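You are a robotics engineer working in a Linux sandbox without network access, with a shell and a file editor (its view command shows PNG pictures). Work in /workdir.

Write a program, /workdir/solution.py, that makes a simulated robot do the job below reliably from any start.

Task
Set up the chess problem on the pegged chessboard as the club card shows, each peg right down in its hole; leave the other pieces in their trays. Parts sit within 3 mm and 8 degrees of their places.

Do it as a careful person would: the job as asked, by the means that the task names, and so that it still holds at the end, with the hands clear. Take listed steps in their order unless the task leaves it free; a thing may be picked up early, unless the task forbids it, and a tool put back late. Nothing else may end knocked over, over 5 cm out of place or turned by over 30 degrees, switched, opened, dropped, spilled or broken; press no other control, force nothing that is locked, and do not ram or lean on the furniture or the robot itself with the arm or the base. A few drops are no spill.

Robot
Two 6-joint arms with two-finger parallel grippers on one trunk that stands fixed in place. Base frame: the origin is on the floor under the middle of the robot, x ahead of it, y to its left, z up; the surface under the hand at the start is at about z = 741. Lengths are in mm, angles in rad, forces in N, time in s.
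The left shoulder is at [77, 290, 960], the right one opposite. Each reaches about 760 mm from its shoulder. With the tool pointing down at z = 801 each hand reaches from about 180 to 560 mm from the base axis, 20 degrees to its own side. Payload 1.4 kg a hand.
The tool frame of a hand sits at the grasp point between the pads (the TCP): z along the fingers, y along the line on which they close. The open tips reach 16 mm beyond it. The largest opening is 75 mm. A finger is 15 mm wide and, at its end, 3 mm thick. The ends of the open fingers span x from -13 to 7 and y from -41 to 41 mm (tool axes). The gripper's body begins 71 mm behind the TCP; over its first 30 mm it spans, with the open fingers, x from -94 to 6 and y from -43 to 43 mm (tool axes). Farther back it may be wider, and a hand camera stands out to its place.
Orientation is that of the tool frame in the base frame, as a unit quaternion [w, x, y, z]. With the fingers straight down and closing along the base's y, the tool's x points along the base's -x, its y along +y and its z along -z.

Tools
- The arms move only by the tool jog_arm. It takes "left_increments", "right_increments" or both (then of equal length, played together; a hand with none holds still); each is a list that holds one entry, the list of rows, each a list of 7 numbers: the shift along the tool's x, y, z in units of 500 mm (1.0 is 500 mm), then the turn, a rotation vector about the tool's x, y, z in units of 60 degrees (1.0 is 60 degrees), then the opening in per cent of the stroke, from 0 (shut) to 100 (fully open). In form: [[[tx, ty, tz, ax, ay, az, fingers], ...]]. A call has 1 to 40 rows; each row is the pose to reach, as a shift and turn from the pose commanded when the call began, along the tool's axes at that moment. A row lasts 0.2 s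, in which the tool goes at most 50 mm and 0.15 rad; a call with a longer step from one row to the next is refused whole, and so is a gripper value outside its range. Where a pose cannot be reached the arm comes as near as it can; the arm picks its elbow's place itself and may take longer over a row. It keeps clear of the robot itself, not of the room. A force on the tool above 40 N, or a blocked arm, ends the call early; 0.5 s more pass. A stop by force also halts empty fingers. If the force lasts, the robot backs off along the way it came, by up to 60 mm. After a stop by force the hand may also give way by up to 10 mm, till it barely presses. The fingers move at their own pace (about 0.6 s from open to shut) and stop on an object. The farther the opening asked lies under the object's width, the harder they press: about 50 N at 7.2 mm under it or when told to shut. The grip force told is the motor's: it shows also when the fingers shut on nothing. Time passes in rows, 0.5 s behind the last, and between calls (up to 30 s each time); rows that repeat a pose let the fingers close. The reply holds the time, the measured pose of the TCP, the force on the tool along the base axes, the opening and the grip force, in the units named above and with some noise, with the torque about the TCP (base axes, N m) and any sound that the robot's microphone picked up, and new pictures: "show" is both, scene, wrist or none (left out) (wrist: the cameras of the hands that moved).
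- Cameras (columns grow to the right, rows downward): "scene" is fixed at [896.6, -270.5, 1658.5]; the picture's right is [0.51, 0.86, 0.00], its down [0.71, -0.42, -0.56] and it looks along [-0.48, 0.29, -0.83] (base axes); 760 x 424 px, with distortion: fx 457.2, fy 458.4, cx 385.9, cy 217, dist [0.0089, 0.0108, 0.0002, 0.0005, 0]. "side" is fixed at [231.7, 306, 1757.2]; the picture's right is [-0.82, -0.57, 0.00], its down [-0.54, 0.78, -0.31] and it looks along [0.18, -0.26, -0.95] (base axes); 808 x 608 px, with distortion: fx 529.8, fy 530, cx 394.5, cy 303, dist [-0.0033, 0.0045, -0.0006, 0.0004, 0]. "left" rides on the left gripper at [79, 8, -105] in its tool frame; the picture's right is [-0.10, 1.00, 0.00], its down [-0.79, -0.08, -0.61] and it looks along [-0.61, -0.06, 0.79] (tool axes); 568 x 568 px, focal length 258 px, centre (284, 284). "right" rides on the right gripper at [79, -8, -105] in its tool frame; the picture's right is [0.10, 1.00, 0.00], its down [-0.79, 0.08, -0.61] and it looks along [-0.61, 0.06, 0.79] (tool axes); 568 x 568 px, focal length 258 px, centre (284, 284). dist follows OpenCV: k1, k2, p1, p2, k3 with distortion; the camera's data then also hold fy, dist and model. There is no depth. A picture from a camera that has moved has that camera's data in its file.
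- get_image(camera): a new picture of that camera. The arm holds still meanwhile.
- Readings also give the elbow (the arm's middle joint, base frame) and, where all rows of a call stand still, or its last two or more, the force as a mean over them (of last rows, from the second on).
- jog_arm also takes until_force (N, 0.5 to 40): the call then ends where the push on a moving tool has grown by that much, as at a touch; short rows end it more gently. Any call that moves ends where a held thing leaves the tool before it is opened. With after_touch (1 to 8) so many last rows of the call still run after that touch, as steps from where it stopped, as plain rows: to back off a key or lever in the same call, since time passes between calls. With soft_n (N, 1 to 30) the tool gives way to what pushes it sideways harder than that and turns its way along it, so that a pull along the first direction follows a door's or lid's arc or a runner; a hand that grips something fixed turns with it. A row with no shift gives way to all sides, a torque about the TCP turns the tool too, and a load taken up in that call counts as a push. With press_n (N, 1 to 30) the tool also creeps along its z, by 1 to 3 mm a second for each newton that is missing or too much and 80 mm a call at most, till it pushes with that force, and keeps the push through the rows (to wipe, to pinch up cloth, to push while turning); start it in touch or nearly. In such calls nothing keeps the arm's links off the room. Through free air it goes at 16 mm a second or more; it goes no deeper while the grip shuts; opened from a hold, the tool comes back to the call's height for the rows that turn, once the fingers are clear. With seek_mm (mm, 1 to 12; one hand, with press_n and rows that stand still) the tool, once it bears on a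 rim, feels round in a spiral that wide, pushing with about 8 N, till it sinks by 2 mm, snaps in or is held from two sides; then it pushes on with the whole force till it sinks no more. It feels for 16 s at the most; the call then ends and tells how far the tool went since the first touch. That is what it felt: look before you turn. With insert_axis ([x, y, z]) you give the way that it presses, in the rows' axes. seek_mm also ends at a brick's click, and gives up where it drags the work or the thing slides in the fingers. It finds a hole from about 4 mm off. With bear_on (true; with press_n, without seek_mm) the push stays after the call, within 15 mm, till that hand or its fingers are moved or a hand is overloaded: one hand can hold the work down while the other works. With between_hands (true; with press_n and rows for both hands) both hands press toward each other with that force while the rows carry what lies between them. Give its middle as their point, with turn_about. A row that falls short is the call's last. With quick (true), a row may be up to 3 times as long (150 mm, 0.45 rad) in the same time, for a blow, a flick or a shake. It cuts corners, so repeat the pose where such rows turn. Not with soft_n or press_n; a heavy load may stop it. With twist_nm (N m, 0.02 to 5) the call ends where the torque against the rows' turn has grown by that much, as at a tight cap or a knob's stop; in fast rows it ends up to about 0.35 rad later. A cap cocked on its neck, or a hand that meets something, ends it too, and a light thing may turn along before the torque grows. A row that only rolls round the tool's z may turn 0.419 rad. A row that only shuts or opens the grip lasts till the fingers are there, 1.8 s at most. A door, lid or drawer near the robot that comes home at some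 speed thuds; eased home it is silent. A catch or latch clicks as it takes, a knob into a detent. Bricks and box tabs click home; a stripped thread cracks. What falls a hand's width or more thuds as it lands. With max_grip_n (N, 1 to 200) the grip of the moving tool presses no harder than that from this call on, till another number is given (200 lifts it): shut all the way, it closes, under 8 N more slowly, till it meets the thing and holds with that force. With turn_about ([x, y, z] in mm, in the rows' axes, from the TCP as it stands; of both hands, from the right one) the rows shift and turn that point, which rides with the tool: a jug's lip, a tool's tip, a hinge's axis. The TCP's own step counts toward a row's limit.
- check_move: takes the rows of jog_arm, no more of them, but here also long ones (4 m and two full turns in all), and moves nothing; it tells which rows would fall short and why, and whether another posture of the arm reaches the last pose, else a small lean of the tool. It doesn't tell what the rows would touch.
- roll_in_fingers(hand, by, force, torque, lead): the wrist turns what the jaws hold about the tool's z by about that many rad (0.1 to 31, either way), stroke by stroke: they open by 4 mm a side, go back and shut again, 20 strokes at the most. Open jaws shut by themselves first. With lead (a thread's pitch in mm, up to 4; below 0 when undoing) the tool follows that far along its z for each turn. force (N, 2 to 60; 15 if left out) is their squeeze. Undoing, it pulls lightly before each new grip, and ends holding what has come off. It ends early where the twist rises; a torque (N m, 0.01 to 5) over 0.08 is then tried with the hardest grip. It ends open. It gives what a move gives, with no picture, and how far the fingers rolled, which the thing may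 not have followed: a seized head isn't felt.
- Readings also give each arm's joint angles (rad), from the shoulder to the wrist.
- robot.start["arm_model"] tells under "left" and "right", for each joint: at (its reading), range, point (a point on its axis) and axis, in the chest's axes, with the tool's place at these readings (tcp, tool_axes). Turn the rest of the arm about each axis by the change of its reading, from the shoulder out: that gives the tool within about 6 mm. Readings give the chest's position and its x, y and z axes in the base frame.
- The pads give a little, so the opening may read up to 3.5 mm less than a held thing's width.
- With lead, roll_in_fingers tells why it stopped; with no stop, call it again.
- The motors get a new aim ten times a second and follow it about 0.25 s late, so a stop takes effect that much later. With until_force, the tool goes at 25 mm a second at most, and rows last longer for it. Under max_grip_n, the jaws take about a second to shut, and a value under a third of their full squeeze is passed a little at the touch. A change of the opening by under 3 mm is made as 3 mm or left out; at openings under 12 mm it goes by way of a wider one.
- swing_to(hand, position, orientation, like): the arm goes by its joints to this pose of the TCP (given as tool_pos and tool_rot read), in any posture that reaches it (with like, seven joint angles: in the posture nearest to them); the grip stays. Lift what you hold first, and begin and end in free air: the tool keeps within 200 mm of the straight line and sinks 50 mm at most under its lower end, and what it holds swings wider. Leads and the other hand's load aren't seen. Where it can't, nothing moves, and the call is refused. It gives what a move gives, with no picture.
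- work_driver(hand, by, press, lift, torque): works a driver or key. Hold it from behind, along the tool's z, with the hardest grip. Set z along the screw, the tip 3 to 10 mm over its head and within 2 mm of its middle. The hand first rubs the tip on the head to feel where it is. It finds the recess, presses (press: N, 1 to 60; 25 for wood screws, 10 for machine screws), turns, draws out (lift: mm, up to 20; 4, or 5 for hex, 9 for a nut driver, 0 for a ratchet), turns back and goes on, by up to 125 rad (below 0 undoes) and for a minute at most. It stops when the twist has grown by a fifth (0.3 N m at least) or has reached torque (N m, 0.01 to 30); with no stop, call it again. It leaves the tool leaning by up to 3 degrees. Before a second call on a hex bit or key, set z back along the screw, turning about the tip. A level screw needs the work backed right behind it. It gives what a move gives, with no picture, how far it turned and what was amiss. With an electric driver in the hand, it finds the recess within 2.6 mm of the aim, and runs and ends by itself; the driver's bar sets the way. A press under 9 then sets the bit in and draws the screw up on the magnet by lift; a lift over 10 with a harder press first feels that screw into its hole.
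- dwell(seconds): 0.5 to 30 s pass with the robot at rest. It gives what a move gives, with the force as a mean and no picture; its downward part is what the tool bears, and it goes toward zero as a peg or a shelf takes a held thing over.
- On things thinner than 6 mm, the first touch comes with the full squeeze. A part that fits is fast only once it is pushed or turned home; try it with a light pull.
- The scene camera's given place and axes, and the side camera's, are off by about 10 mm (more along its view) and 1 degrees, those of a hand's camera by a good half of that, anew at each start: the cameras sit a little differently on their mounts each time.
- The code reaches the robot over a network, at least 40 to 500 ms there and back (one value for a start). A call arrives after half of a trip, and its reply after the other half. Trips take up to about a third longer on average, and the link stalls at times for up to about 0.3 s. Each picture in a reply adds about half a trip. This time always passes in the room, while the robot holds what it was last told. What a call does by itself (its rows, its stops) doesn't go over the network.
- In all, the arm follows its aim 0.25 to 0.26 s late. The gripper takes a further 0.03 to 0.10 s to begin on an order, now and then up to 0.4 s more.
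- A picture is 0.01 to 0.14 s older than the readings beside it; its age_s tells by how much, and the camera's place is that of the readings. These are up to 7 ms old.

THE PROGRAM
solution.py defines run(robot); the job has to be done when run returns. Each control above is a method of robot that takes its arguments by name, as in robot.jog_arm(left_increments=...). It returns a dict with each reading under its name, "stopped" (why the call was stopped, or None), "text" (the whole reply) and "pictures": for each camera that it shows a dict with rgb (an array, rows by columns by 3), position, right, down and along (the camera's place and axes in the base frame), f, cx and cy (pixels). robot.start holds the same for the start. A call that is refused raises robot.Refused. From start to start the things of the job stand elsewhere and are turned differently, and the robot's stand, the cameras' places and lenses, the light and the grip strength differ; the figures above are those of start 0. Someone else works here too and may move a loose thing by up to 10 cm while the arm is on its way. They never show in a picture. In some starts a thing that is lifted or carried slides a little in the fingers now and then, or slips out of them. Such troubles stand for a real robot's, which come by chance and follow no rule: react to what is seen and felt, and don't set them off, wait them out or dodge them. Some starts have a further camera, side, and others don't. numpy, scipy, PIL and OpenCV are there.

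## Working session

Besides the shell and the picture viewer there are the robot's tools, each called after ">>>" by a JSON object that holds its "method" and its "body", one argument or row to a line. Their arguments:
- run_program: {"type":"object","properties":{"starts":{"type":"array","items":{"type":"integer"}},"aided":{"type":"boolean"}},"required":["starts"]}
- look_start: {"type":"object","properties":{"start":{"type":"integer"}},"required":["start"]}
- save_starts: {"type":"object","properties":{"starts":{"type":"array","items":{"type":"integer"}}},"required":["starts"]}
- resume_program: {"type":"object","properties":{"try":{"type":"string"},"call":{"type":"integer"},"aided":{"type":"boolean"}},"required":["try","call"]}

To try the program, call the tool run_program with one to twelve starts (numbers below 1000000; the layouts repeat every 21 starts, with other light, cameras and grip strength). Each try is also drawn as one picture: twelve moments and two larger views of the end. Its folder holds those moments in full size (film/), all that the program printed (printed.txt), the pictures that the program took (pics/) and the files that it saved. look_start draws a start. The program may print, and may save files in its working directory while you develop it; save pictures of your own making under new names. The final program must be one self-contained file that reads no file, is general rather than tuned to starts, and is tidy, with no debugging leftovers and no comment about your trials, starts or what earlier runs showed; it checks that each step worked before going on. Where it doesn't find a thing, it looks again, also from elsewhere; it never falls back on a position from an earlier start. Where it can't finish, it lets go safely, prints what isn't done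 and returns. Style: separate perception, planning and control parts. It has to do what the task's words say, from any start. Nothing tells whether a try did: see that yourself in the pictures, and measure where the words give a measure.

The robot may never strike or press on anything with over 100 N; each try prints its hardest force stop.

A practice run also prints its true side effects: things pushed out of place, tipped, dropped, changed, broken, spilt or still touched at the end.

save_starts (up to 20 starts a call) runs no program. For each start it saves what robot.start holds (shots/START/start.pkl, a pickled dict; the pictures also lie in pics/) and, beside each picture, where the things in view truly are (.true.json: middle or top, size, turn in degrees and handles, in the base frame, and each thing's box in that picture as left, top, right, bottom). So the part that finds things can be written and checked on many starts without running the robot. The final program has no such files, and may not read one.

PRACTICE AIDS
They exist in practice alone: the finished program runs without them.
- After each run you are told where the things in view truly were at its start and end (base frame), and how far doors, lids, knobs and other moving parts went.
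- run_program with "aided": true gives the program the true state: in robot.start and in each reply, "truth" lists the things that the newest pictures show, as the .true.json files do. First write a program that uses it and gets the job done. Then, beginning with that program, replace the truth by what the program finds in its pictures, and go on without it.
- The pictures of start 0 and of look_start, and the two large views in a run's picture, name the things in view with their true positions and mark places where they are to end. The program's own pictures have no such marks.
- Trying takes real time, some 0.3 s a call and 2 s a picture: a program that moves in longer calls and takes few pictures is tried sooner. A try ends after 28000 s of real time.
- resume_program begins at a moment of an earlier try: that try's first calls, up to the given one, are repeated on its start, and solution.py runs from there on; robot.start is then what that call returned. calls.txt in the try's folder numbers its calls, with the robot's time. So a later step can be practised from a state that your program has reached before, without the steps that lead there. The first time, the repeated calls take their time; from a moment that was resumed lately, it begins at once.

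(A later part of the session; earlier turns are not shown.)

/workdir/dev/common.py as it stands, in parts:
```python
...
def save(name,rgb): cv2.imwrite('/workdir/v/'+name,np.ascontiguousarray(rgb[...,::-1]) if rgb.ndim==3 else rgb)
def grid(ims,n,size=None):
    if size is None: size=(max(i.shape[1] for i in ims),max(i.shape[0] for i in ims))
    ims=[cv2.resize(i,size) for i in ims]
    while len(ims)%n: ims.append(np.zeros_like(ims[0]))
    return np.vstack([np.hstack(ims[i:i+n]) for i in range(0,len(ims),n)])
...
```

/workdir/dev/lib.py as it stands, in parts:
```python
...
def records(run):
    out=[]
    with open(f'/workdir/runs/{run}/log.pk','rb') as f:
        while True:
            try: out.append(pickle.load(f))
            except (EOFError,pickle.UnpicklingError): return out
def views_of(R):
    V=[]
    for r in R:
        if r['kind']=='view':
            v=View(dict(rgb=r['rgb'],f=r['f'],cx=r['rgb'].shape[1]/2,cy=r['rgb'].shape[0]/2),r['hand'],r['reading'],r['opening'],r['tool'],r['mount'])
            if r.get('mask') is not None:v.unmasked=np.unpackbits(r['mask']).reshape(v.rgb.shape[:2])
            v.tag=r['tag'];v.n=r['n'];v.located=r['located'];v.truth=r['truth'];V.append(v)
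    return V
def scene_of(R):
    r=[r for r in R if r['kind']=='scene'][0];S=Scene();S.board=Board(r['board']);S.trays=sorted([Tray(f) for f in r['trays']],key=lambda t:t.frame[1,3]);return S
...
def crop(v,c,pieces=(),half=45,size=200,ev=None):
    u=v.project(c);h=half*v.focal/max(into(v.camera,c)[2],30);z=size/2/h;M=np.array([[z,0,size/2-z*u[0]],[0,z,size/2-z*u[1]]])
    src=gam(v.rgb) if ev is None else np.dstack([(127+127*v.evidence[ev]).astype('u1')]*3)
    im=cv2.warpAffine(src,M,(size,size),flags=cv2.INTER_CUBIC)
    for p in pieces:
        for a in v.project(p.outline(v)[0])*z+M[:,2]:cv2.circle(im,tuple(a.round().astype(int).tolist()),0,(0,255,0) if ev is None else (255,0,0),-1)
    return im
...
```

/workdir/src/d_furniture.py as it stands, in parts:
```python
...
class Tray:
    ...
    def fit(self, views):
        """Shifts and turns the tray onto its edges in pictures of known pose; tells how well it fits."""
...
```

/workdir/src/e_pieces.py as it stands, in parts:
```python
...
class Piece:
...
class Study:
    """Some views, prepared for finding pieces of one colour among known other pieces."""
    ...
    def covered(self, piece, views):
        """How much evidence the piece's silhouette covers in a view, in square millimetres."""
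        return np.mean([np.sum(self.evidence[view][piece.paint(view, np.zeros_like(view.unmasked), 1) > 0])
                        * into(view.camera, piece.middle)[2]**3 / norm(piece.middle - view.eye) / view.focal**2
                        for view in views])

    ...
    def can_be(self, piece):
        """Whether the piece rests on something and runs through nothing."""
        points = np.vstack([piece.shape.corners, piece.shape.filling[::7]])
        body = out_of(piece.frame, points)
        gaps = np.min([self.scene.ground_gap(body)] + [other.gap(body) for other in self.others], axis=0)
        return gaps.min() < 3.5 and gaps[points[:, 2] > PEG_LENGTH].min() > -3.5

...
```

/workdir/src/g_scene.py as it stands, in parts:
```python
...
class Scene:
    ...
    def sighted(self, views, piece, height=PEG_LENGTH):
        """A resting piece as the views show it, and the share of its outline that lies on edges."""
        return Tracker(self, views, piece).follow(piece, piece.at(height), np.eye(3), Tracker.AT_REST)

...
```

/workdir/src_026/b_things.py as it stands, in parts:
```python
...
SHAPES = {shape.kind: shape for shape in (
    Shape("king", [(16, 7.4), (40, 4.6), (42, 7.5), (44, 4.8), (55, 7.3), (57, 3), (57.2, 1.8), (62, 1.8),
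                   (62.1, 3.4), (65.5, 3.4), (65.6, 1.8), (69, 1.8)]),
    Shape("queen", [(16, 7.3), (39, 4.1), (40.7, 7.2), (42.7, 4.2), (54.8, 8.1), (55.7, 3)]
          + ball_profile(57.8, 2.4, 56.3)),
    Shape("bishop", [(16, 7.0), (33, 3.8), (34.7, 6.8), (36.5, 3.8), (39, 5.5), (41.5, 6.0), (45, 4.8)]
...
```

```bash
cd /workdir/dev; export OMP_NUM_THREADS=1 OPENBLAS_NUM_THREADS=1; cat show.py | head -30; python show.py 028_start106 88 100; cat ../src/e_pieces.py
```

```text
"show.py run [first last] : all views, with fitted pieces"
from lib import *
run=sys.argv[1];R=records(run);V=views_of(R)
if len(sys.argv)>2:V=[v for v in V if int(sys.argv[2])<=v.n<=int(sys.argv[3])]
ims=[]
for v in V:
    im=gam(v.rgb).copy()
    for r in R:
        if r['kind']=='fit' and v.n in r['views']:
            p=Piece(r['piece'][0],SHAPES[r['piece'][1]],r['piece'][2])
            for a in v.project(p.outline(v)[0])[::2]:cv2.circle(im,tuple(a.round().astype(int).tolist()),1,(0,255,0),-1)
    cv2.putText(im,f'{v.n} {v.hand[0]} {v.tag}',(5,25),0,.9,(255,255,0),2);ims.append(im)
n=min(5,int(np.ceil(np.sqrt(len(ims)*1.3))));s=min(568,1500//n);save('show.png',grid(ims,n,(s,s)))
# ======================================================================================
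# Perception: the pieces.
# ======================================================================================

UNKNOWN, CLOTH, WOOD, RACK, SHADE, BORDER, DARK_SQUARE, LIGHT_SQUARE = range(8)
# What speaks for a piece in front of each of these: being brighter, bluer, greener; and a bias.
STANDING_OUT = {
    "white": np.float32([[0, 0, 0, 0], [12, -15, 3, -4.5], [4.5, 12, 14, -1.6], [10, 11, 12, -2.8],
                         [5.5, 4.5, 3, -2], [6, 2, 3, -3], [8, 8, 10, -3.5], [-3, 0, 0, -0.3]]),
    "black": np.float32([[0, 0, 0, 0], [-11, 2.5, -3, -4], [-8, 12, -2, -5.5], [-11, 12, 0, -4.8],
                         [-5, 15, 0, -2.6], [-6, 12, 0, -3], [-9, 12, 0, -5], [-8, 4, 0, -6.5]])}


def surfaces(view, scene):
    """For each pixel, the number of the face of table, tray or board that it would show if there
    were no pieces; and what each face is made of."""
    height, width = view.rgb.shape[:2]
    rays = view.rays(lattice(np.arange(height), np.arange(width))[:, 1::-1]).astype(np.float32)
    depth = (TABLE - view.eye[2]) / np.minimum(rays[:, 2], -1e-3)
    spot = view.eye + depth[:, None] * rays - scene.board.frame[:3, 3]
    faces = ((np.abs(spot[:, 0] + 100) < 290) & (np.abs(spot[:, 1]) < 560)).astype(np.uint8)
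    materials = [UNKNOWN, CLOTH, DARK_SQUARE, LIGHT_SQUARE]
    for frame, boxes in scene.solids(SEEN_TRAY):
        eye, ways = into(frame, view.eye), rays @ frame[:3, :3] + 1e-9
        close = np.flatnonzero(np.abs(eye + ways * ((RIM_TOP - eye[2]) / ways[:, 2:])).max(1) < 230)
        for number, (low, high) in enumerate(boxes):
            a, b = ((low - eye) / ways[close]).T, ((high - eye) / ways[close]).T
            entries = np.minimum(a, b)
            entry = np.maximum(np.maximum(*entries[:2]), entries[2])
            hit = (entry > 0) & (entry < np.minimum(np.maximum(a, b).min(0), depth[close]))
            pixels, side = close[hit], entries[:, hit].argmax(0)
            depth[pixels], faces[pixels] = entry[hit], len(materials) + side
            materials += [SHADE, SHADE, BORDER if len(boxes) == 1 else RACK if number == 1 else WOOD]
            if len(boxes) == 1:
                place = (eye + ways[pixels] * depth[pixels, None])[:, :2] / SQUARE
                square = np.where(norm(place % 1 - 0.5) * SQUARE < HOLE_RADIUS + 1, 0, 2 + np.floor(place).sum(1) % 2)
                faces[pixels] = np.where(np.abs(place).max(1) < 4, square, faces[pixels])
    return faces.reshape(height, width) * view.unmasked, np.array(materials)


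def backdrop(view, scene):
    """For each pixel: what lies behind it, and the logarithm of its colour over that thing's."""
    faces, materials = surfaces(view, scene)
    colours = np.log(cv2.GaussianBlur(view.colour, (0, 0), 0.7) + 12)
    contrast = np.zeros_like(colours)
    for face in np.flatnonzero(np.bincount(faces.ravel())[1:]) + 1:
        shown = faces == face
        contrast[shown] = colours[shown] - np.median(colours[shown][::3], axis=0)
    lighting = cv2.medianBlur(np.clip(128.5 + 150 * contrast[::4, ::4], 0, 255).astype(np.uint8), 35)
    lighting = (cv2.resize(lighting, faces.shape[::-1]).astype(np.float32) - 128) / 150
    return materials[faces], contrast - lighting


def evidence_in(view, scene):
    """For each colour of piece, an image from -1 (no such piece here) to 1 (there is one)."""
    if view.evidence is None:
        materials, contrast = backdrop(view, scene)
        red, green, blue = np.moveaxis(contrast, -1, 0)
        traits = np.dstack([green, blue - red, 2 * green - red - blue, np.ones_like(red)])
        white, black = (np.tanh(np.sum(traits * STANDING_OUT[colour][materials], -1) / 2) for colour in COLOURS)
        view.evidence = {"white": np.minimum(white, -black), "black": black}
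    return view.evidence


@dataclass(eq=False)
class Piece:
    colour: str
    shape: Shape
    frame: np.ndarray
    agreement: float = 1.0  # The share of its outline that was seen.

    def __str__(self):
        return " ".join(self.name)

    @property
    def name(self):
        return self.colour, self.shape.kind

    @property
    def axis(self):
        return self.frame[:3, 2]

    @property
    def middle(self):
        return self.at(self.shape.length / 2)

    @property
    def core(self):
        """Points along the axis of the piece's body."""
        return self.at(np.linspace(PEG_LENGTH + 4, self.shape.length - 8, 10))

    @property
    def upright(self):
        return self.axis[2] > np.cos(25 * DEG)

    def at(self, height):
        return self.frame[:3, 3] + np.multiply.outer(height, self.axis)

    def gap(self, points):
        return self.shape.gap(into(self.frame, points))

    def moved(self, twist, pivot):
        turn = rotation(twist[3:])
        return replace(self, frame=pose(turn, twist[:3] + pivot - turn @ pivot) @ self.frame)

    def sits_in(self, hole):
        foot = self.at(PEG_LENGTH) - hole
        return norm(foot[:2]) < 2.5 and abs(foot[2]) < 2.0 and self.axis[2] > np.cos(6 * DEG)

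    def _hulls(self, view):
        corners = out_of(self.frame, self.shape.corners)
        pixels, firsts = view.project(corners).astype(np.float32), self.shape.firsts
        return corners, pixels, [a + cv2.convexHull(pixels[a:b], returnPoints=False)[:, 0]
                                 for a, b in zip(firsts, firsts[1:])]

    def paint(self, view, image, value):
        """Fills the piece's silhouette in an image of the view."""
        _, pixels, hulls = self._hulls(view)
        if into(view.camera, self.middle)[2] > 40:
            for hull in hulls:
                cv2.fillConvexPoly(image, np.round(8 * pixels[hull]).astype(np.int32), value, shift=3)
        return image

    def outline(self, view):
        """Points spread evenly over the piece's outline in a view, and the tangents there."""
        corners, pixels, hulls = self._hulls(view)
        starts, ends = np.concatenate(hulls), np.concatenate([np.roll(hull, -1) for hull in hulls])
        pixels = (pixels - pixels.min(0)) * (250 / max(np.ptp(pixels, axis=0).max(), 1)) + 5
        ways = pixels[ends] - pixels[starts]
        run = np.r_[0, np.cumsum(norm(ways))]
        share, edge = np.modf(np.interp(np.arange(2, run[-1], 6), run, np.arange(len(run))))
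        edge, share = edge.astype(int), share[:, None]
        filled = np.zeros((261, 261), np.uint8)
        for hull in hulls:
            cv2.fillConvexPoly(filled, np.round(8 * pixels[hull]).astype(np.int32), 1, shift=3)
        beside = pixels[starts[edge]] + share * ways[edge] + 3.5 * unit(ways[edge])[:, ::-1] * [1, -1]
        free = filled[tuple(np.round(beside).astype(int).T[::-1])] == 0
        first, last = corners[starts[edge[free]]], corners[ends[edge[free]]]
        return first + share[free] * (last - first), unit(last - first)


def balls_of(pieces):
    return np.vstack([np.zeros((0, 4))] + [placed(piece.frame, piece.shape.balls) for piece in pieces])


def standing_in(piece, hole):
    heading = bearing(piece.frame[:3, 0]) if piece.upright else 0.0
    return replace(piece, frame=pose(about(UP, heading), hole - PEG_LENGTH * UP))


class Study:
    """Some views, prepared for finding pieces of one colour among known other pieces."""

    COARSE = ((7, False), (5, False), (4, False), (3, False), (2, True), (2, True))
    FINE = ((3, False), (2, True), (2, True), (2, True))
    GOOD_FIT, SURE_FIT = 0.5, 0.57

    def __init__(self, scene, views, colour, others=()):
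        self.scene, self.views, self.colour, self.others = scene, list(views), colour, []
        self.free = {view: view.unmasked.copy() for view in views}
        self.evidence = {view: evidence_in(view, scene)[colour].copy() for view in views}
        for other in others:
            self.exclude(other)

    def exclude(self, piece):
        self.others.append(piece)
        for view in self.views:
            taken = cv2.dilate(piece.paint(view, np.zeros_like(view.unmasked), 1), np.ones((3, 3), np.uint8)) > 0
            self.free[view][taken] = self.evidence[view][taken] = 0

    def views_of(self, point, most=6):
        """The nearest views that show a point."""
        views = [view for view in self.views if sample(self.free[view], view.project(point + 9 * DICE)).mean() > 0.4]
        return sorted(views, key=lambda view: norm(view.eye - point))[:most]

    def _measure(self, piece, view, reach, by_colour):
        """The piece's outline against the picture's edges: rows for its twist, misses, weights."""
        points, tangents = piece.outline(view)
        keep = (sample(self.free[view], view.project(points)) > 0) & ~self.scene.hides(view.eye, points)
        pixels, normals, sensitivity = view.edge_geometry(points[keep], tangents[keep])
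        if by_colour:
            miss, rise = find_steps(view.colour, pixels, -normals, reach)
        else:
            miss, rise = find_steps(self.evidence[view], pixels, -normals, reach)
        return twist_rows(points[keep], sensitivity, piece.middle), -miss, np.clip(rise / (22 if by_colour else 1), 0, 1)

    def fit(self, piece, stages, stiffness=np.zeros((6, 6)), most=6):
        """Moves the piece onto its outline in the views, held back by a stiffness about its middle.
        Returns the share of the outline that lies on edges."""
        views, middle = self.views_of(piece.middle, most), pose(origin=UP * piece.shape.length / 2)
        expected, agreement = piece.frame @ middle, 0.0
        for reach, by_colour in stages if views else ():
            rows, miss, strength = map(np.concatenate, zip(*(self._measure(piece, view, reach, by_colour)
                                                             for view in views)))
            weight = strength / (1 + (3 * miss / reach)**2)
            damping = np.diag([0.3] * 3 + [100.0] * 3)
            damping[3:, 3:] += 1e7 * piece.shape.round * np.outer(piece.axis, piece.axis)
            step = np.linalg.solve(rows.T @ (rows * weight[:, None]) + damping + stiffness,
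                                   rows.T @ (weight * miss) + stiffness @ twist_between(piece.frame @ middle, expected))
            piece.frame = twisted(piece.frame @ middle, step) @ inverse(middle)
            agreement = np.sum(strength * np.exp(-miss**2)) / (len(miss) + 10)
        return agreement

    def covered(self, piece, views):
        """How much evidence the piece's silhouette covers in a view, in square millimetres."""
        return np.mean([np.sum(self.evidence[view][piece.paint(view, np.zeros_like(view.unmasked), 1) > 0])
                        * into(view.camera, piece.middle)[2]**3 / norm(piece.middle - view.eye) / view.focal**2
                        for view in views])

    def _fused(self, points, views, blur):
        """The mean evidence at points in space."""
        total, count = np.zeros((2, len(points)), np.float32)
        for view in views:
            pixels = view.project(points)
            total += sample(cv2.GaussianBlur(self.evidence[view], (0, 0), blur), pixels)
            count += sample(self.free[view], pixels)
        return total / np.maximum(count + 0.3, min(len(views), 3))

    def _guesses(self, seed, shapes, views):
        """For each shape, the few poses with the axis through a seed that fill the evidence best."""
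        span, heights = np.arange(-64, 65, 2.0), np.arange(-8, 90, 2.0)
        cells = lattice(seed[0] + span, seed[1] + span, TABLE + heights)
        volume = self._fused(cells, views, 1.0) - 0.2
        volume[self.scene.ground_gap(cells) < -1] = -1.5
        volume = volume.reshape(len(span), len(span), -1)
        heading, lean = np.vstack([[0, 0], lattice(np.arange(0, 360, 10), [68, 81, 94, 106, 118])[:, :2]]).T * DEG
        turns = about(UP, heading) @ about(EY, lean)
        for shape in shapes:
            heights = np.arange(11, shape.length - 4, 3.0)[:, None, None]
            frames = pose(turns, seed - heights * turns[:, :, 2]).reshape(-1, 4, 4)
            spots = (carried(frames, shape.filling[::41]) - cells[0]) / 2
            scores = ndimage.map_coordinates(volume, np.moveaxis(spots, -1, 0), order=0, cval=-1.5).mean(1)
            for _ in range(3):
                frame = frames[scores.argmax()]
                scores[frames[:, :3, 2] @ frame[:3, 2] > 0.6] = -np.inf
                for roll in shape.rolls:
                    yield Piece(self.colour, shape, frame @ pose(about(UP, roll)))
                if scores.max() < -0.05:
                    break

    def can_be(self, piece):
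        """Whether the piece rests on something and runs through nothing."""
        points = np.vstack([piece.shape.corners, piece.shape.filling[::7]])
        body = out_of(piece.frame, points)
        gaps = np.min([self.scene.ground_gap(body)] + [other.gap(body) for other in self.others], axis=0)
        return gaps.min() < 3.5 and gaps[points[:, 2] > PEG_LENGTH].min() > -3.5

    def best_at(self, seed, shapes):
        """The piece that best explains the evidence round a seed point, or None."""
        views, ranked = self.views_of(seed), []
        for piece in self._guesses(seed, shapes, views) if len(views) > 1 else ():
            ranked.append((self.fit(piece, self.COARSE, most=4) * self.covered(piece, views[:4]), piece))
        best = self.best_of([piece for _, piece in sorted(ranked, key=lambda entry: -entry[0])[:4]], views)
        return best and self.identify(best)

    def best_of(self, pieces, views, bonus=1.0):
        """Of some pieces, fitted to the views, the likeliest one, or None. The first has a bonus."""
        best, most = None, 40.0
        for piece in pieces:
            piece.agreement = self.fit(piece, self.COARSE[2:] + self.FINE[2:])
            score = piece.agreement * self.covered(piece, views) * (bonus if piece is pieces[0] else 1.0)
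            if piece.agreement > self.GOOD_FIT and score > most and self.can_be(piece):
                best, most = piece, score
        return best

    def identify(self, piece, bonus=1.0):
        """The likeliest piece of any kind with its foot where this one's is, or None."""
        others = [replace(piece, shape=shape, frame=piece.frame @ pose(about(UP, roll)))
                  for shape in SHAPES.values() for roll in shape.rolls]
        views = self.views_of(piece.middle)
        return self.best_of([replace(piece)] + others, views, bonus) if views else None

    def search(self, spots, shapes, patience=7):
        """All pieces of the shapes that stand or lie over some spots of the table."""
        seeds = (level(spots)[:, None] + np.outer(TABLE + np.arange(7, 39, 3), UP)).reshape(-1, 3)
        seeds = seeds[np.abs(self.scene.ground_gap(seeds) - 13) < 9]
        seeds, found = seeds[self._fused(seeds, self.views, 3.5) > 0.15], []
        while patience and len(seeds):
            core, body, around = (self._fused(seeds, self.views, blur) for blur in (3.5, 6.0, 16.0))
            scores = np.where(core + body > 0.3, core + body - 1.5 * around, -np.inf)
            if np.isinf(scores.max()):
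                break
            piece = self.best_at(seeds[scores.argmax()], shapes)
            if piece is None or piece.agreement < self.SURE_FIT or norm(level(spots - piece.middle)).min() > 10:
                seeds, patience = seeds[norm(seeds - seeds[scores.argmax()]) > 15], patience - 1
            else:
                found.append(piece)
                self.exclude(piece)
                seeds = seeds[piece.gap(seeds) > 4]
        return found


class Tracker:
    """Follows a piece whose pose is nearly known by its edges alone, whatever lies behind it."""

    STEPS = np.arange(-20, 20.1, 0.5)
    TRIALS = np.vstack([np.zeros(6), np.random.default_rng(0).normal(size=(600, 6))])
    STIFFNESS, GOOD_FIT, SURE_FIT = 0.002, 0.47, 0.63
    # How far a piece may be from where it is expected: along, then about three axes.
    AT_REST = np.array([2.0, 2.0, 1.2, 1.5 * DEG, 1.5 * DEG, 3 * DEG])
    GRIPPED = np.array([2.5, 1.0, 2.5, 3 * DEG, 6 * DEG, 3 * DEG])
    IN_HOLE = np.array([1.0, 1.0, 2.4, 3 * DEG, 3 * DEG, 15 * DEG])

    def __init__(self, scene, views, piece):
        """Leaves out of each view the pieces in front of this one, and those of its own colour."""
        self.scene, self.free = scene, {}
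        others = [other for other in scene.pieces if norm(other.middle - piece.middle) > 12]
        for view in views:
            taken = np.zeros_like(view.unmasked)
            for other in others:
                if other.colour == piece.colour or norm(other.middle - view.eye) < norm(piece.middle - view.eye):
                    other.paint(view, taken, 1)
            self.free[view] = view.unmasked * (1 - cv2.dilate(taken, np.ones((5, 5), np.uint8)))

    def _across_outline(self, piece, pivot):
        """Rows for the piece's twist about a pivot, and the strength of edges across its outline."""
        rows, strengths = [], []
        for view, free in self.free.items():
            points, tangents = piece.outline(view)
            keep = (sample(free, view.project(points)) > 0) & ~self.scene.hides(view.eye, points)
            pixels, normals, sensitivity = view.edge_geometry(points[keep], tangents[keep])
            pixels = pixels[:, None] + self.STEPS[:, None] * normals[:, None]
            rise = sample(view.colour, pixels + normals[:, None]) - sample(view.colour, pixels - normals[:, None])
            if piece.colour == "black":
                rise = np.maximum(rise, -0.2 * rise)
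            rows.append(twist_rows(points[keep], sensitivity, pivot))
            strengths.append(np.maximum(norm(rise) - 4, 0) * sample(free, pixels))
        return np.vstack(rows), np.vstack(strengths)

    def _improve(self, piece, pivot, ways, change, scatters):
        """Improves a change of pose: by trials of some scatters or, for none, by least squares."""
        for scatter in scatters:
            rows, strengths = self._across_outline(piece.moved(ways @ change, pivot), pivot + ways[:3] @ change)
            rows = rows @ ways
            if len(rows) < 15:
                return 0.0, change
            if scatter:
                trials = scatter * self.TRIALS
                worth = ndimage.gaussian_filter1d(strengths / (strengths + 15), 1 + 3 * scatter)
                steps = np.clip(2 * (trials @ rows.T - self.STEPS[0]) + 0.5, 0, len(self.STEPS) - 1).astype(int)
                scores = worth[np.arange(len(rows)), steps].mean(1) - self.STIFFNESS * norm(change + trials)**2
                change = change + trials[scores.argmax()]
            else:
                nearby = strengths * np.exp(-(self.STEPS / 1.8)**4)
                peaks = np.maximum(nearby - 0.7 * nearby.max(1, keepdims=True), 1e-6)
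                miss, strength = peaks @ self.STEPS / peaks.sum(1), np.minimum(nearby.max(1) / 14, 1)
                weighted = rows.T * strength / (1 + (miss / 0.8)**2)
                change = change + np.linalg.solve(weighted @ rows + 8 * np.eye(6), 1.3 * weighted @ miss - 4 * change)
        return np.sum(strength * np.exp(-(miss / 0.8)**2)) / (len(miss) + 10) - self.STIFFNESS * change @ change, change

    def follow(self, piece, pivot, axes, spreads):
        """The piece as it is seen, and the share of its outline that lies on edges. It may have
        shifted along and turned about some axes through a pivot, each by about its spread."""
        ways = np.kron(np.eye(2), axes) * spreads
        if piece.shape.round:
            ways[3:] -= np.outer(piece.axis, piece.axis) @ ways[3:]
        ranked = [(0.0, change) for change in self.TRIALS]
        for count, scatters in ((24, (0.6, 0.25, 0, 0)), (6, (0.5, 0.2, 0.1, 0, 0)), (2, (0.2, 0.05, 0, 0, 0, 0))):
            ranked = sorted((self._improve(piece, pivot, ways, change, scatters) for _, change in ranked[:count]),
                            key=lambda entry: -entry[0])
        agreement, change = ranked[0]
        return piece.moved(ways @ change, pivot), agreement

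    def follow_held(self, piece, pivot, tool_axes, doubt):
        """The same for a piece in the fingers, which may have swung far round their closing line."""
        spreads = self.GRIPPED * (1 if piece.shape.round else np.array([1, 1.5, 1, 2.5, 1, 2.5]))
        best, most = None, -np.inf
        for swing, factor in ((0, doubt), (0, 2.0), (20, 1.2), (-20, 1.2), (40, 1.2), (-40, 1.2)):
            if swing == 0 or most < self.SURE_FIT:
                swung = piece.moved(np.r_[0, 0, 0, swing * DEG * tool_axes[:, 1]], pivot)
                seen, agreement = self.follow(swung, pivot, tool_axes, factor * spreads)
                score = agreement - 0.12 * angle_between(seen.axis, piece.axis)
                if score > most:
                    best, most = (seen, agreement), score
        return best
```

View /workdir/v/show.png

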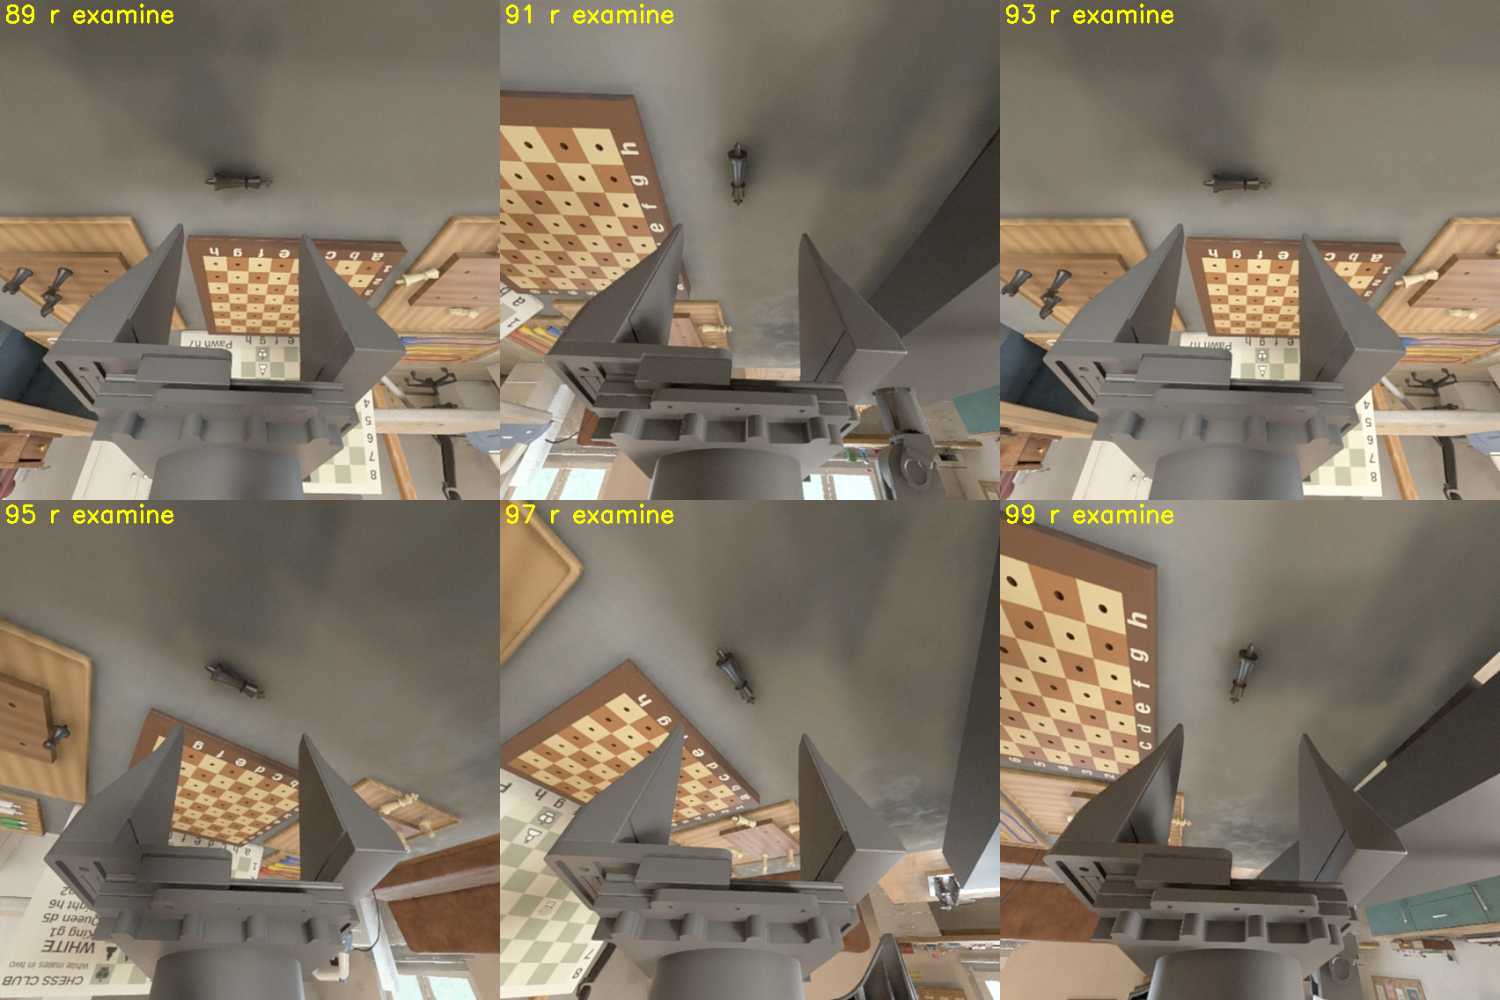

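```bash
cd /workdir/dev; cat lib.py; cat hook.py | head -70; ls
```

```text
import glob,pickle,time,sys,os
for _f in sorted(glob.glob('/workdir/src/[a-z]_*.py')): exec(compile(open(_f).read(),_f,'exec'))
from common import load,truth,save,grid
np.set_printoptions(precision=2,suppress=True,linewidth=200)
def rd(l,h):
    T=tool_at(h,np.delete(np.array(l[h+'_joint angles'],float),2));T[:3,3]=l[h+'_tool_pos'];return T
def mkview(l,h,mount=None,err=None):
    p=l['pictures'][h];T=rd(l,h)
    if mount is None: mount=inverse(T)@pose(rotation(turn_of(np.array([p['right'],p['down'],p['along']]).T)),p['position'])
    return View(p,h,T,l[h+'_grip_width'],T if err is None else err.true_pose(T),mount)
def records(run):
    out=[]
    with open(f'/workdir/runs/{run}/log.pk','rb') as f:
        while True:
            try: out.append(pickle.load(f))
            except (EOFError,pickle.UnpicklingError): return out
def views_of(R):
    V=[]
    for r in R:
        if r['kind']=='view':
            v=View(dict(rgb=r['rgb'],f=r['f'],cx=r['rgb'].shape[1]/2,cy=r['rgb'].shape[0]/2),r['hand'],r['reading'],r['opening'],r['tool'],r['mount'])
            if r.get('mask') is not None:v.unmasked=np.unpackbits(r['mask']).reshape(v.rgb.shape[:2])
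            v.tag=r['tag'];v.n=r['n'];v.located=r['located'];v.truth=r['truth'];V.append(v)
    return V
def scene_of(R):
    r=[r for r in R if r['kind']=='scene'][0];S=Scene();S.board=Board(r['board']);S.trays=sorted([Tray(f) for f in r['trays']],key=lambda t:t.frame[1,3]);return S
def true_frame(t): return pose(about(UP, t['yaw'] * DEG), [*t['centre'][:2], t['foot_top_z'][0]])
def furniture_truth(R):
    T={}
    for r in R:
        for t in (r.get('reply') or {}).get('truth') or []:
            if 'chessboard' in t['name'] or 'chessmen' in t['name']:T.setdefault(t['name'],t)
    return T
def to_world(scene,T,centre):
    names = [n for n in ('pegged chessboard', 'white chessmen tray', 'black chessmen tray') if n in T]
    n = min(names, key=lambda n: norm(np.subtract(T[n]['centre'], centre)))
    F = scene.board.frame if 'board' in n else scene.trays['white' in n].frame
    return out_of(F @ inverse(true_frame(T[n])), centre)
def gam(im,g=.7): return (255*(np.clip(im,0,255)/255)**g).astype('u1')
def crop(v,c,pieces=(),half=45,size=200,ev=None):
    u=v.project(c);h=half*v.focal/max(into(v.camera,c)[2],30);z=size/2/h;M=np.array([[z,0,size/2-z*u[0]],[0,z,size/2-z*u[1]]])
    src=gam(v.rgb) if ev is None else np.dstack([(127+127*v.evidence[ev]).astype('u1')]*3)
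    im=cv2.warpAffine(src,M,(size,size),flags=cv2.INTER_CUBIC)
    for p in pieces:
        for a in v.project(p.outline(v)[0])*z+M[:,2]:cv2.circle(im,tuple(a.round().astype(int).tolist()),0,(0,255,0) if ev is None else (255,0,0),-1)
    return im
class _NoRobot:
    class Refused(Exception):pass
def state(path):
    st=pickle.load(open('/workdir/runs/'+path+'.pk','rb'));c=Crew.__new__(Crew);S=c.scene=Scene()
    S.board=Board(st['board']);S.trays=[Tray(f) for f in st['trays']];S.pieces=[Piece(a,SHAPES[k],f) for a,k,f in st['pieces']];c.arms={};S.problem=st['extra']['problem'];S.failed_poses=st['extra'].get('failed',[])
    for h,d in st['arms'].items():
        a=c.arms[h]=Arm.__new__(Arm);a.robot=_NoRobot();a.hand=h
        a.command,a.aim,a.reading,a.opening=d['command'],d['aim'],d['reading'],d['opening']
        e=a.eye=Eye.__new__(Eye);e.hand=h;e.mount=d['mount'];e.given_mount=d['given'];e.errors=ArmErrors(h);vars(e.errors).update(d['err'])
    return c,st


# ---- development hooks ----
import pickle as _pk, time as _time, traceback as _tb
np.set_printoptions(precision=1, suppress=True, linewidth=200)
_LOG = None; _TXT = None; TRUTH = {}; _N = [0]; _PENDING = []
def note(*a):
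    print(f'[{_N[0]}]', *a, file=_TXT, flush=True)
def record(kind, **d):
    _pk.dump(dict(kind=kind, call=_N[0], **d), _LOG); _LOG.flush()
def flush_views():
    while _PENDING:
        v = _PENDING.pop(0)
        record('view', n=v.n, rgb=v.rgb, f=v.focal, hand=v.hand, reading=v.reading, opening=v.opening, tool=v.tool, mount=v.mount,
               located=bool(v.located), tag=v.tag, truth=v.truth, mask=np.packbits(v.unmasked>0) if 'unmasked' in vars(v) else None)
class Proxy:
    def __init__(s, robot):
        global _LOG, _TXT
        _LOG = open('log.pk', 'wb'); _TXT = open('notes.txt', 'w'); _N[0] = 0; TRUTH.clear(); del _PENDING[:]
        s.r = robot; s.start = robot.start; s.Refused = robot.Refused; s.seen(robot.start); s.last = robot.start
    def seen(s, r):
        for t in r.get('truth') or []:
            k = t['name']
            if k == 'black pegged pawn':
                both = [u for u in r['truth'] if u['name'] == k]
                ks = [k + '0', k + '1']
                d = [norm(np.subtract(TRUTH[x]['centre'], t['centre'])) if x in TRUTH else 15 for x in ks]
                k = ks[[u is t for u in both].index(True)] if len(both) == 2 else ks[int(np.argmin(d))]
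            TRUTH[k] = dict(t, call=_N[0])
    def __getattr__(s, name):
        def call(**kw):
            if len(_PENDING) > 12: flush_views()
            r = getattr(s.r, name)(**kw); _N[0] += 1; s.seen(r); s.last = r
            record('call', name=name, kw=kw, reply={k: v for k, v in r.items() if k != 'pictures'})
            return r
        return call
TAG = ['']
_look = Arm.look
def _look2(s):
    v = _look(s); v.n = _N[0]; v.tag = TAG[0]; v.truth = s.robot.last.get('truth'); _PENDING.append(v); return v
Arm.look = _look2
def true_frame(t):
    return pose(about(UP, t['yaw'] * DEG), [*t['centre'][:2], t['foot_top_z'][0]])
def to_world(scene, centre):
    "truth point -> my world, through the nearest landmark"
    names = [n for n in ('pegged chessboard', 'white chessmen tray', 'black chessmen tray') if n in TRUTH]
    n = min(names, key=lambda n: norm(np.subtract(TRUTH[n]['centre'], centre)))
    F = scene.board.frame if 'board' in n else sorted(scene.trays, key=lambda t: t.frame[1, 3])['white' in n].frame
    return out_of(F @ inverse(true_frame(TRUTH[n])), centre)
def snapshot(c, name, **extra):
    flush_views(); S = c.scene
    st = dict(board=S.board.frame, trays=[t.frame for t in S.trays], pieces=[(p.colour, p.shape.kind, p.frame) for p in S.pieces], truth=dict(TRUTH), extra=extra, n=_N[0],
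              arms={h: dict(command=a.command, aim=a.aim, reading=a.reading, opening=a.opening, mount=a.eye.mount, given=a.eye.given_mount,
                            err={k: v for k, v in vars(a.eye.errors).items()}) for h, a in c.arms.items()})
    _pk.dump(st, open(f'state_{name}.pk', 'wb'))
def restore(robot, path, cls=None):
    st = _pk.load(open('/workdir/runs/' + path + '.pk', 'rb')); cls = cls or Crew; c = cls.__new__(cls); S = c.scene = Scene()
    S.board = Board(st['board']); S.trays = [Tray(f) for f in st['trays']]; S.pieces = [Piece(a, SHAPES[k], f) for a, k, f in st['pieces']]
    TRUTH.update(st['truth']); c.arms = {}; _N[0] = st['n']
    for h, d in st['arms'].items():
        a = c.arms[h] = Arm.__new__(Arm); a.robot = robot; a.hand = h
        a.command, a.aim, a.reading, a.opening = d['command'], d['aim'], d['reading'], d['opening']; a.force = np.zeros(3)
        e = a.eye = Eye.__new__(Eye); e.hand = h; e.mount = d['mount']; e.given_mount = d['given']; e.errors = ArmErrors(h); vars(e.errors).update(d['err'])
    record('scene', board=S.board.frame, trays=[t.frame for t in S.trays])
    return c, st['extra']
brd.py
c1.py
c2.py
c3.py
c4.py
c5.py
c6.py
c7.py
c8.py
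c9.py
cl.py
common.py
e1.py
e2.py
e3.py
e4.py
e5.py
e6.py
e7.py
e8.py
ed.py
ev.py
ex_held.py
ex_over.py
f1.py
fake.py
fit.py
fm.py
fr.py
ft.py
g1.py
g2.py
g3.py
g4.py
g5.py
gf.py
h1.py
hf.py
hg.py
hook.py
k1.py
kin.py
lib.py
mv.py
n.sh
ov.py
p1.py
p2.py
p3.py
p4.pkl
p4.py
p5.npy
p5.py
p6.py
p7.py
p8.py
p9.py
pm0.pkl
probe.py
q1.py
q10.py
q11.py
q12.py
q13.py
q14.py
q2.py
q20.py
q21.py
q22.py
q23.py
q3.py
q30.py
q31.py
q32.py
q4.py
q40.py
q41.py
q42.py
q43.py
q44.py
q45.py
q46.py
q5.py
q6.py
q7.py
q8.py
q9.py
res.py
rp.py
show.py
st.py
st2.py
sv.py
t1.pkl
t1.py
t2.py
t3.pkl
t3.py
t4.py
t5.py
trace.py
x1.py
x2.py
xl.py
```

```bash
cd /workdir/dev; export OMP_NUM_THREADS=1 OPENBLAS_NUM_THREADS=1; cat > q50.py <<'E'
from lib import *
R=records('028_start106');V={v.n:v for v in views_of(R)};S=scene_of(R)
r=[r for r in R if r['kind']=='search'][0]
k=Piece(r['lost'][0][0],SHAPES[r['lost'][0][1]],r['lost'][0][2])
ims=[]
for ns in ([89,91],[93,95,97,99],[185,187,189,191],[193,195]):
    vs=[V[n] for n in ns if n in V]
    st=Study(S,vs,'black',[])
    print(ns,[v.located for v in vs])
    for sh in SHAPES.values():
        p=replace(k,shape=sh)
        a=st.fit(p,Study.COARSE[2:]+Study.FINE[2:])
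        print('  ',sh.kind,round(a,2),round(st.covered(p,vs)),st.can_be(p),p.middle)
        if sh.kind=='king':
            print('     tracker',S.sighted(vs,p)[1], S.sighted(vs,k)[1])
            for v in vs[:3]: ims+= [crop(v,p.middle,[p],size=240),crop(v,p.middle,[],size=240,ev='black')]
save('q50.png',grid(ims,6,(240,240)))
E
python q50.py
```

```text
[89, 91] [True, True]
   king 0.49 510 True [338.46 -53.99 752.66]
     tracker 0.5028497773597685 0.61560876685499
   queen 0.33 465 True [338.07 -57.55 753.74]
   bishop 0.25 429 False [335.92 -59.58 753.05]
   rook 0.28 458 True [337.06 -62.53 752.74]
   pawn 0.25 320 True [336.7  -67.19 754.28]
   knight 0.28 411 True [337.2  -62.02 752.72]
[93, 95, 97, 99] [True, True, True, True]
   king 0.33 487 True [338.68 -52.9  750.14]
     tracker 0.5551563574393524 0.6445079587265019
   queen 0.28 431 True [338.12 -56.35 751.84]
   bishop 0.28 377 True [336.92 -59.2  751.23]
   rook 0.31 431 True [337.26 -62.16 750.82]
   pawn 0.26 308 True [336.87 -65.93 752.58]
   knight 0.32 399 True [337.52 -61.28 750.15]
[185, 187, 189, 191] [True, True, True, True]
   king 0.38 491 True [338.87 -53.69 750.5 ]
     tracker 0.6022644237683783 0.642901280775695
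   queen 0.3 429 True [338.39 -56.47 751.72]
   bishop 0.26 389 True [336.89 -59.   749.73]
   rook 0.29 431 True [337.36 -62.43 751.02]
   pawn 0.27 314 True [337.08 -65.91 751.8 ]
   knight 0.33 402 True [337.7  -61.66 750.32]
[193, 195] [True, True]
   king 0.34 534 True [338.72 -52.83 750.43]
     tracker 0.504698691887066 0.5979489970766514
   queen 0.35 486 True [338.41 -57.18 752.44]
   bishop 0.22 423 True [336.77 -59.75 751.58]
   rook 0.28 461 True [337.4  -62.71 751.87]
   pawn 0.24 326 True [336.92 -67.1  754.29]
   knight 0.31 430 True [337.24 -62.03 751.58]
```

View /workdir/v/q50.png

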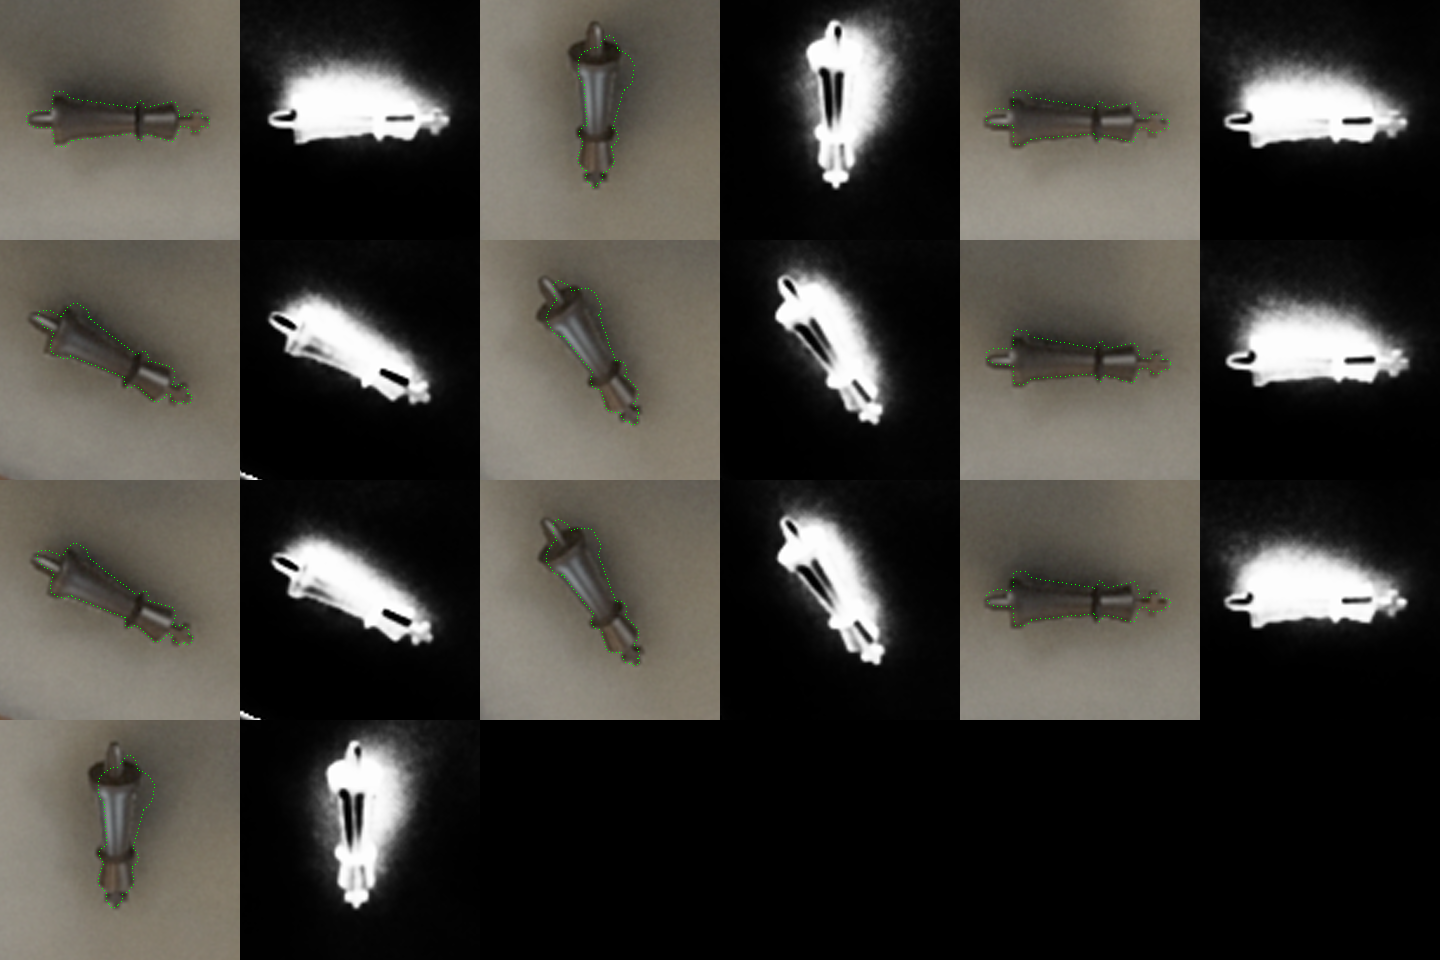

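```bash
cd /workdir/dev; export OMP_NUM_THREADS=1 OPENBLAS_NUM_THREADS=1; grep -n "def find_steps" -A22 ../src/c_camera.py; cat sv.py | head -40; cat > q51.py <<'E'
from lib import *
R=records('028_start106');V={v.n:v for v in views_of(R)};S=scene_of(R)
r=[r for r in R if r['kind']=='search'][0]
k=Piece(r['lost'][0][0],SHAPES[r['lost'][0][1]],r['lost'][0][2])
for ns in ([89,91],[93,95,97,99],[185,187,189,191],[193,195]):
    vs=[V[n] for n in ns if n in V]
    st=Study(S,vs,'black',[])
    print(ns)
    for name,stages in dict(a=Study.COARSE[2:]+Study.FINE[2:],b=[(r,True) for r in (4,3,2,2,2,2)],c=[(r,True) for r in (6,5,4,3,2,2)],d=Study.COARSE[2:]+Study.FINE[2:]+tuple((r,True) for r in (6,5,4,3,2,2)),e=Study.COARSE+tuple((r,True) for r in (5,4,3,2,2,2))).items():
        p=replace(k);a=st.fit(p,stages)
        print('  ',name,round(a,2),round(st.covered(p,vs)),st.can_be(p),p.middle)
E
python q51.py
```

```text
14:def find_steps(image, pixels, normals, reach):
15-    """How far along each normal, within reach pixels, the image rises most (or, if it has
16-    colours, changes most), and by how much."""
17-    along = np.arange(-np.ceil(reach) - 1.5, np.ceil(reach) + 1.6, 0.5)
18-    profile = sample(image, pixels[:, None] + along[:, None] * normals[:, None])
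19-    rise, along = profile[:, 4:] - profile[:, :-4], along[2:-2]
20-    rise = norm(rise) if rise.ndim == 3 else rise
21-    best = 1 + np.argmax((rise * (1 - 0.4 * (along / along[-1])**2))[:, 1:-1], axis=1)
22-    before, peak, after = (rise[np.arange(len(best)), best + k] for k in (-1, 0, 1))
23-    fraction = 0.5 * (before - after) / np.minimum(before - 2 * peak + after, -1e-6)
24-    return along[best] + 0.5 * np.clip(fraction, -1, 1), np.maximum(peak, 0)
25-
26-
27-def line_points(starts, ends, spacing):
28-    """Points spread over line segments, the direction at each, and its segment's number."""
29-    counts = np.maximum(1, np.round(norm(ends - starts) / spacing)).astype(int)
30-    which = np.repeat(np.arange(len(counts)), counts)
31-    share = (np.arange(len(which)) - (np.cumsum(counts) - counts)[which] + 0.5) / counts[which]
32-    return starts[which] + share[:, None] * (ends - starts)[which], unit(ends - starts)[which], which
33-
34-
35-class View:
36-    """One picture of a hand camera, with the best estimate of the tool's pose at that moment."""
"sv.py runs: replay the first surveys"
from lib import *
for run in sys.argv[1:]:
    R=records(run);S=scene_of(R);T=furniture_truth(R);V=[v for v in views_of(R) if v.tag=='survey'][:16];t0=time.time()
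    TT=[t for v in V for t in v.truth if ' pegged ' in t['name']]
    for tray,vs in zip(S.trays[::-1],(V[:8],V[8:])):
        vs=[v for v in vs if v.located];n=len(S.pieces)
        S.search(vs,out_of(tray.frame, lattice(np.arange(-215, 216, 3), np.arange(-230, 165, 3))),True)
        for p in S.pieces[n:]:
            st=Study(S,vs,p.colour);w=st.views_of(p.middle);p.ev=np.mean([st.evidence[v][p.paint(v,np.zeros_like(v.unmasked),1)*v.unmasked>0].mean() for v in w]);p.nv=len(w)
    o=[]
    for p in S.pieces:
        d=min([norm(to_world(S,T,t['centre'])-p.middle) for t in TT if t['name']==f'{p.colour} pegged {p.shape.kind}']+[999])
        o.append(f"{p.colour[0]}{ {'knight':'N'}.get(p.shape.kind,p.shape.kind[0].upper())}{p.agreement*100:.0f}/{p.ev*100:.0f}"+('' if d<3.5 else f'(d{d:.0f} v{p.nv} {p.middle.round()})'))
    print(run,len(o),*o,f'{time.time()-t0:.0f}s',flush=True)
[89, 91]
   a 0.49 510 True [338.46 -53.99 752.66]
   b 0.32 529 True [338.9  -52.63 750.  ]
   c 0.52 501 True [340.15 -54.56 750.19]
   d 0.49 504 True [338.69 -54.23 752.59]
   e 0.49 505 True [339.15 -54.55 751.84]
[93, 95, 97, 99]
   a 0.33 487 True [338.68 -52.9  750.14]
   b 0.31 483 True [338.64 -51.78 749.35]
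   c 0.45 472 True [338.98 -54.2  751.03]
   d 0.49 456 True [339.39 -54.63 751.21]
   e 0.5 452 True [339.53 -54.65 751.09]
[185, 187, 189, 191]
   a 0.38 491 True [338.87 -53.69 750.5 ]
   b 0.32 492 True [338.78 -52.52 749.58]
   c 0.47 473 True [339.24 -54.31 751.11]
   d 0.55 461 True [340.28 -54.47 749.95]
   e 0.53 464 True [340.09 -54.51 750.3 ]
[193, 195]
   a 0.34 534 True [338.72 -52.83 750.43]
   b 0.33 534 True [338.95 -51.68 748.95]
   c 0.5 516 True [339.7  -54.53 750.84]
   d 0.51 514 True [338.84 -54.27 752.23]
   e 0.51 514 True [338.77 -54.32 752.4 ]
```

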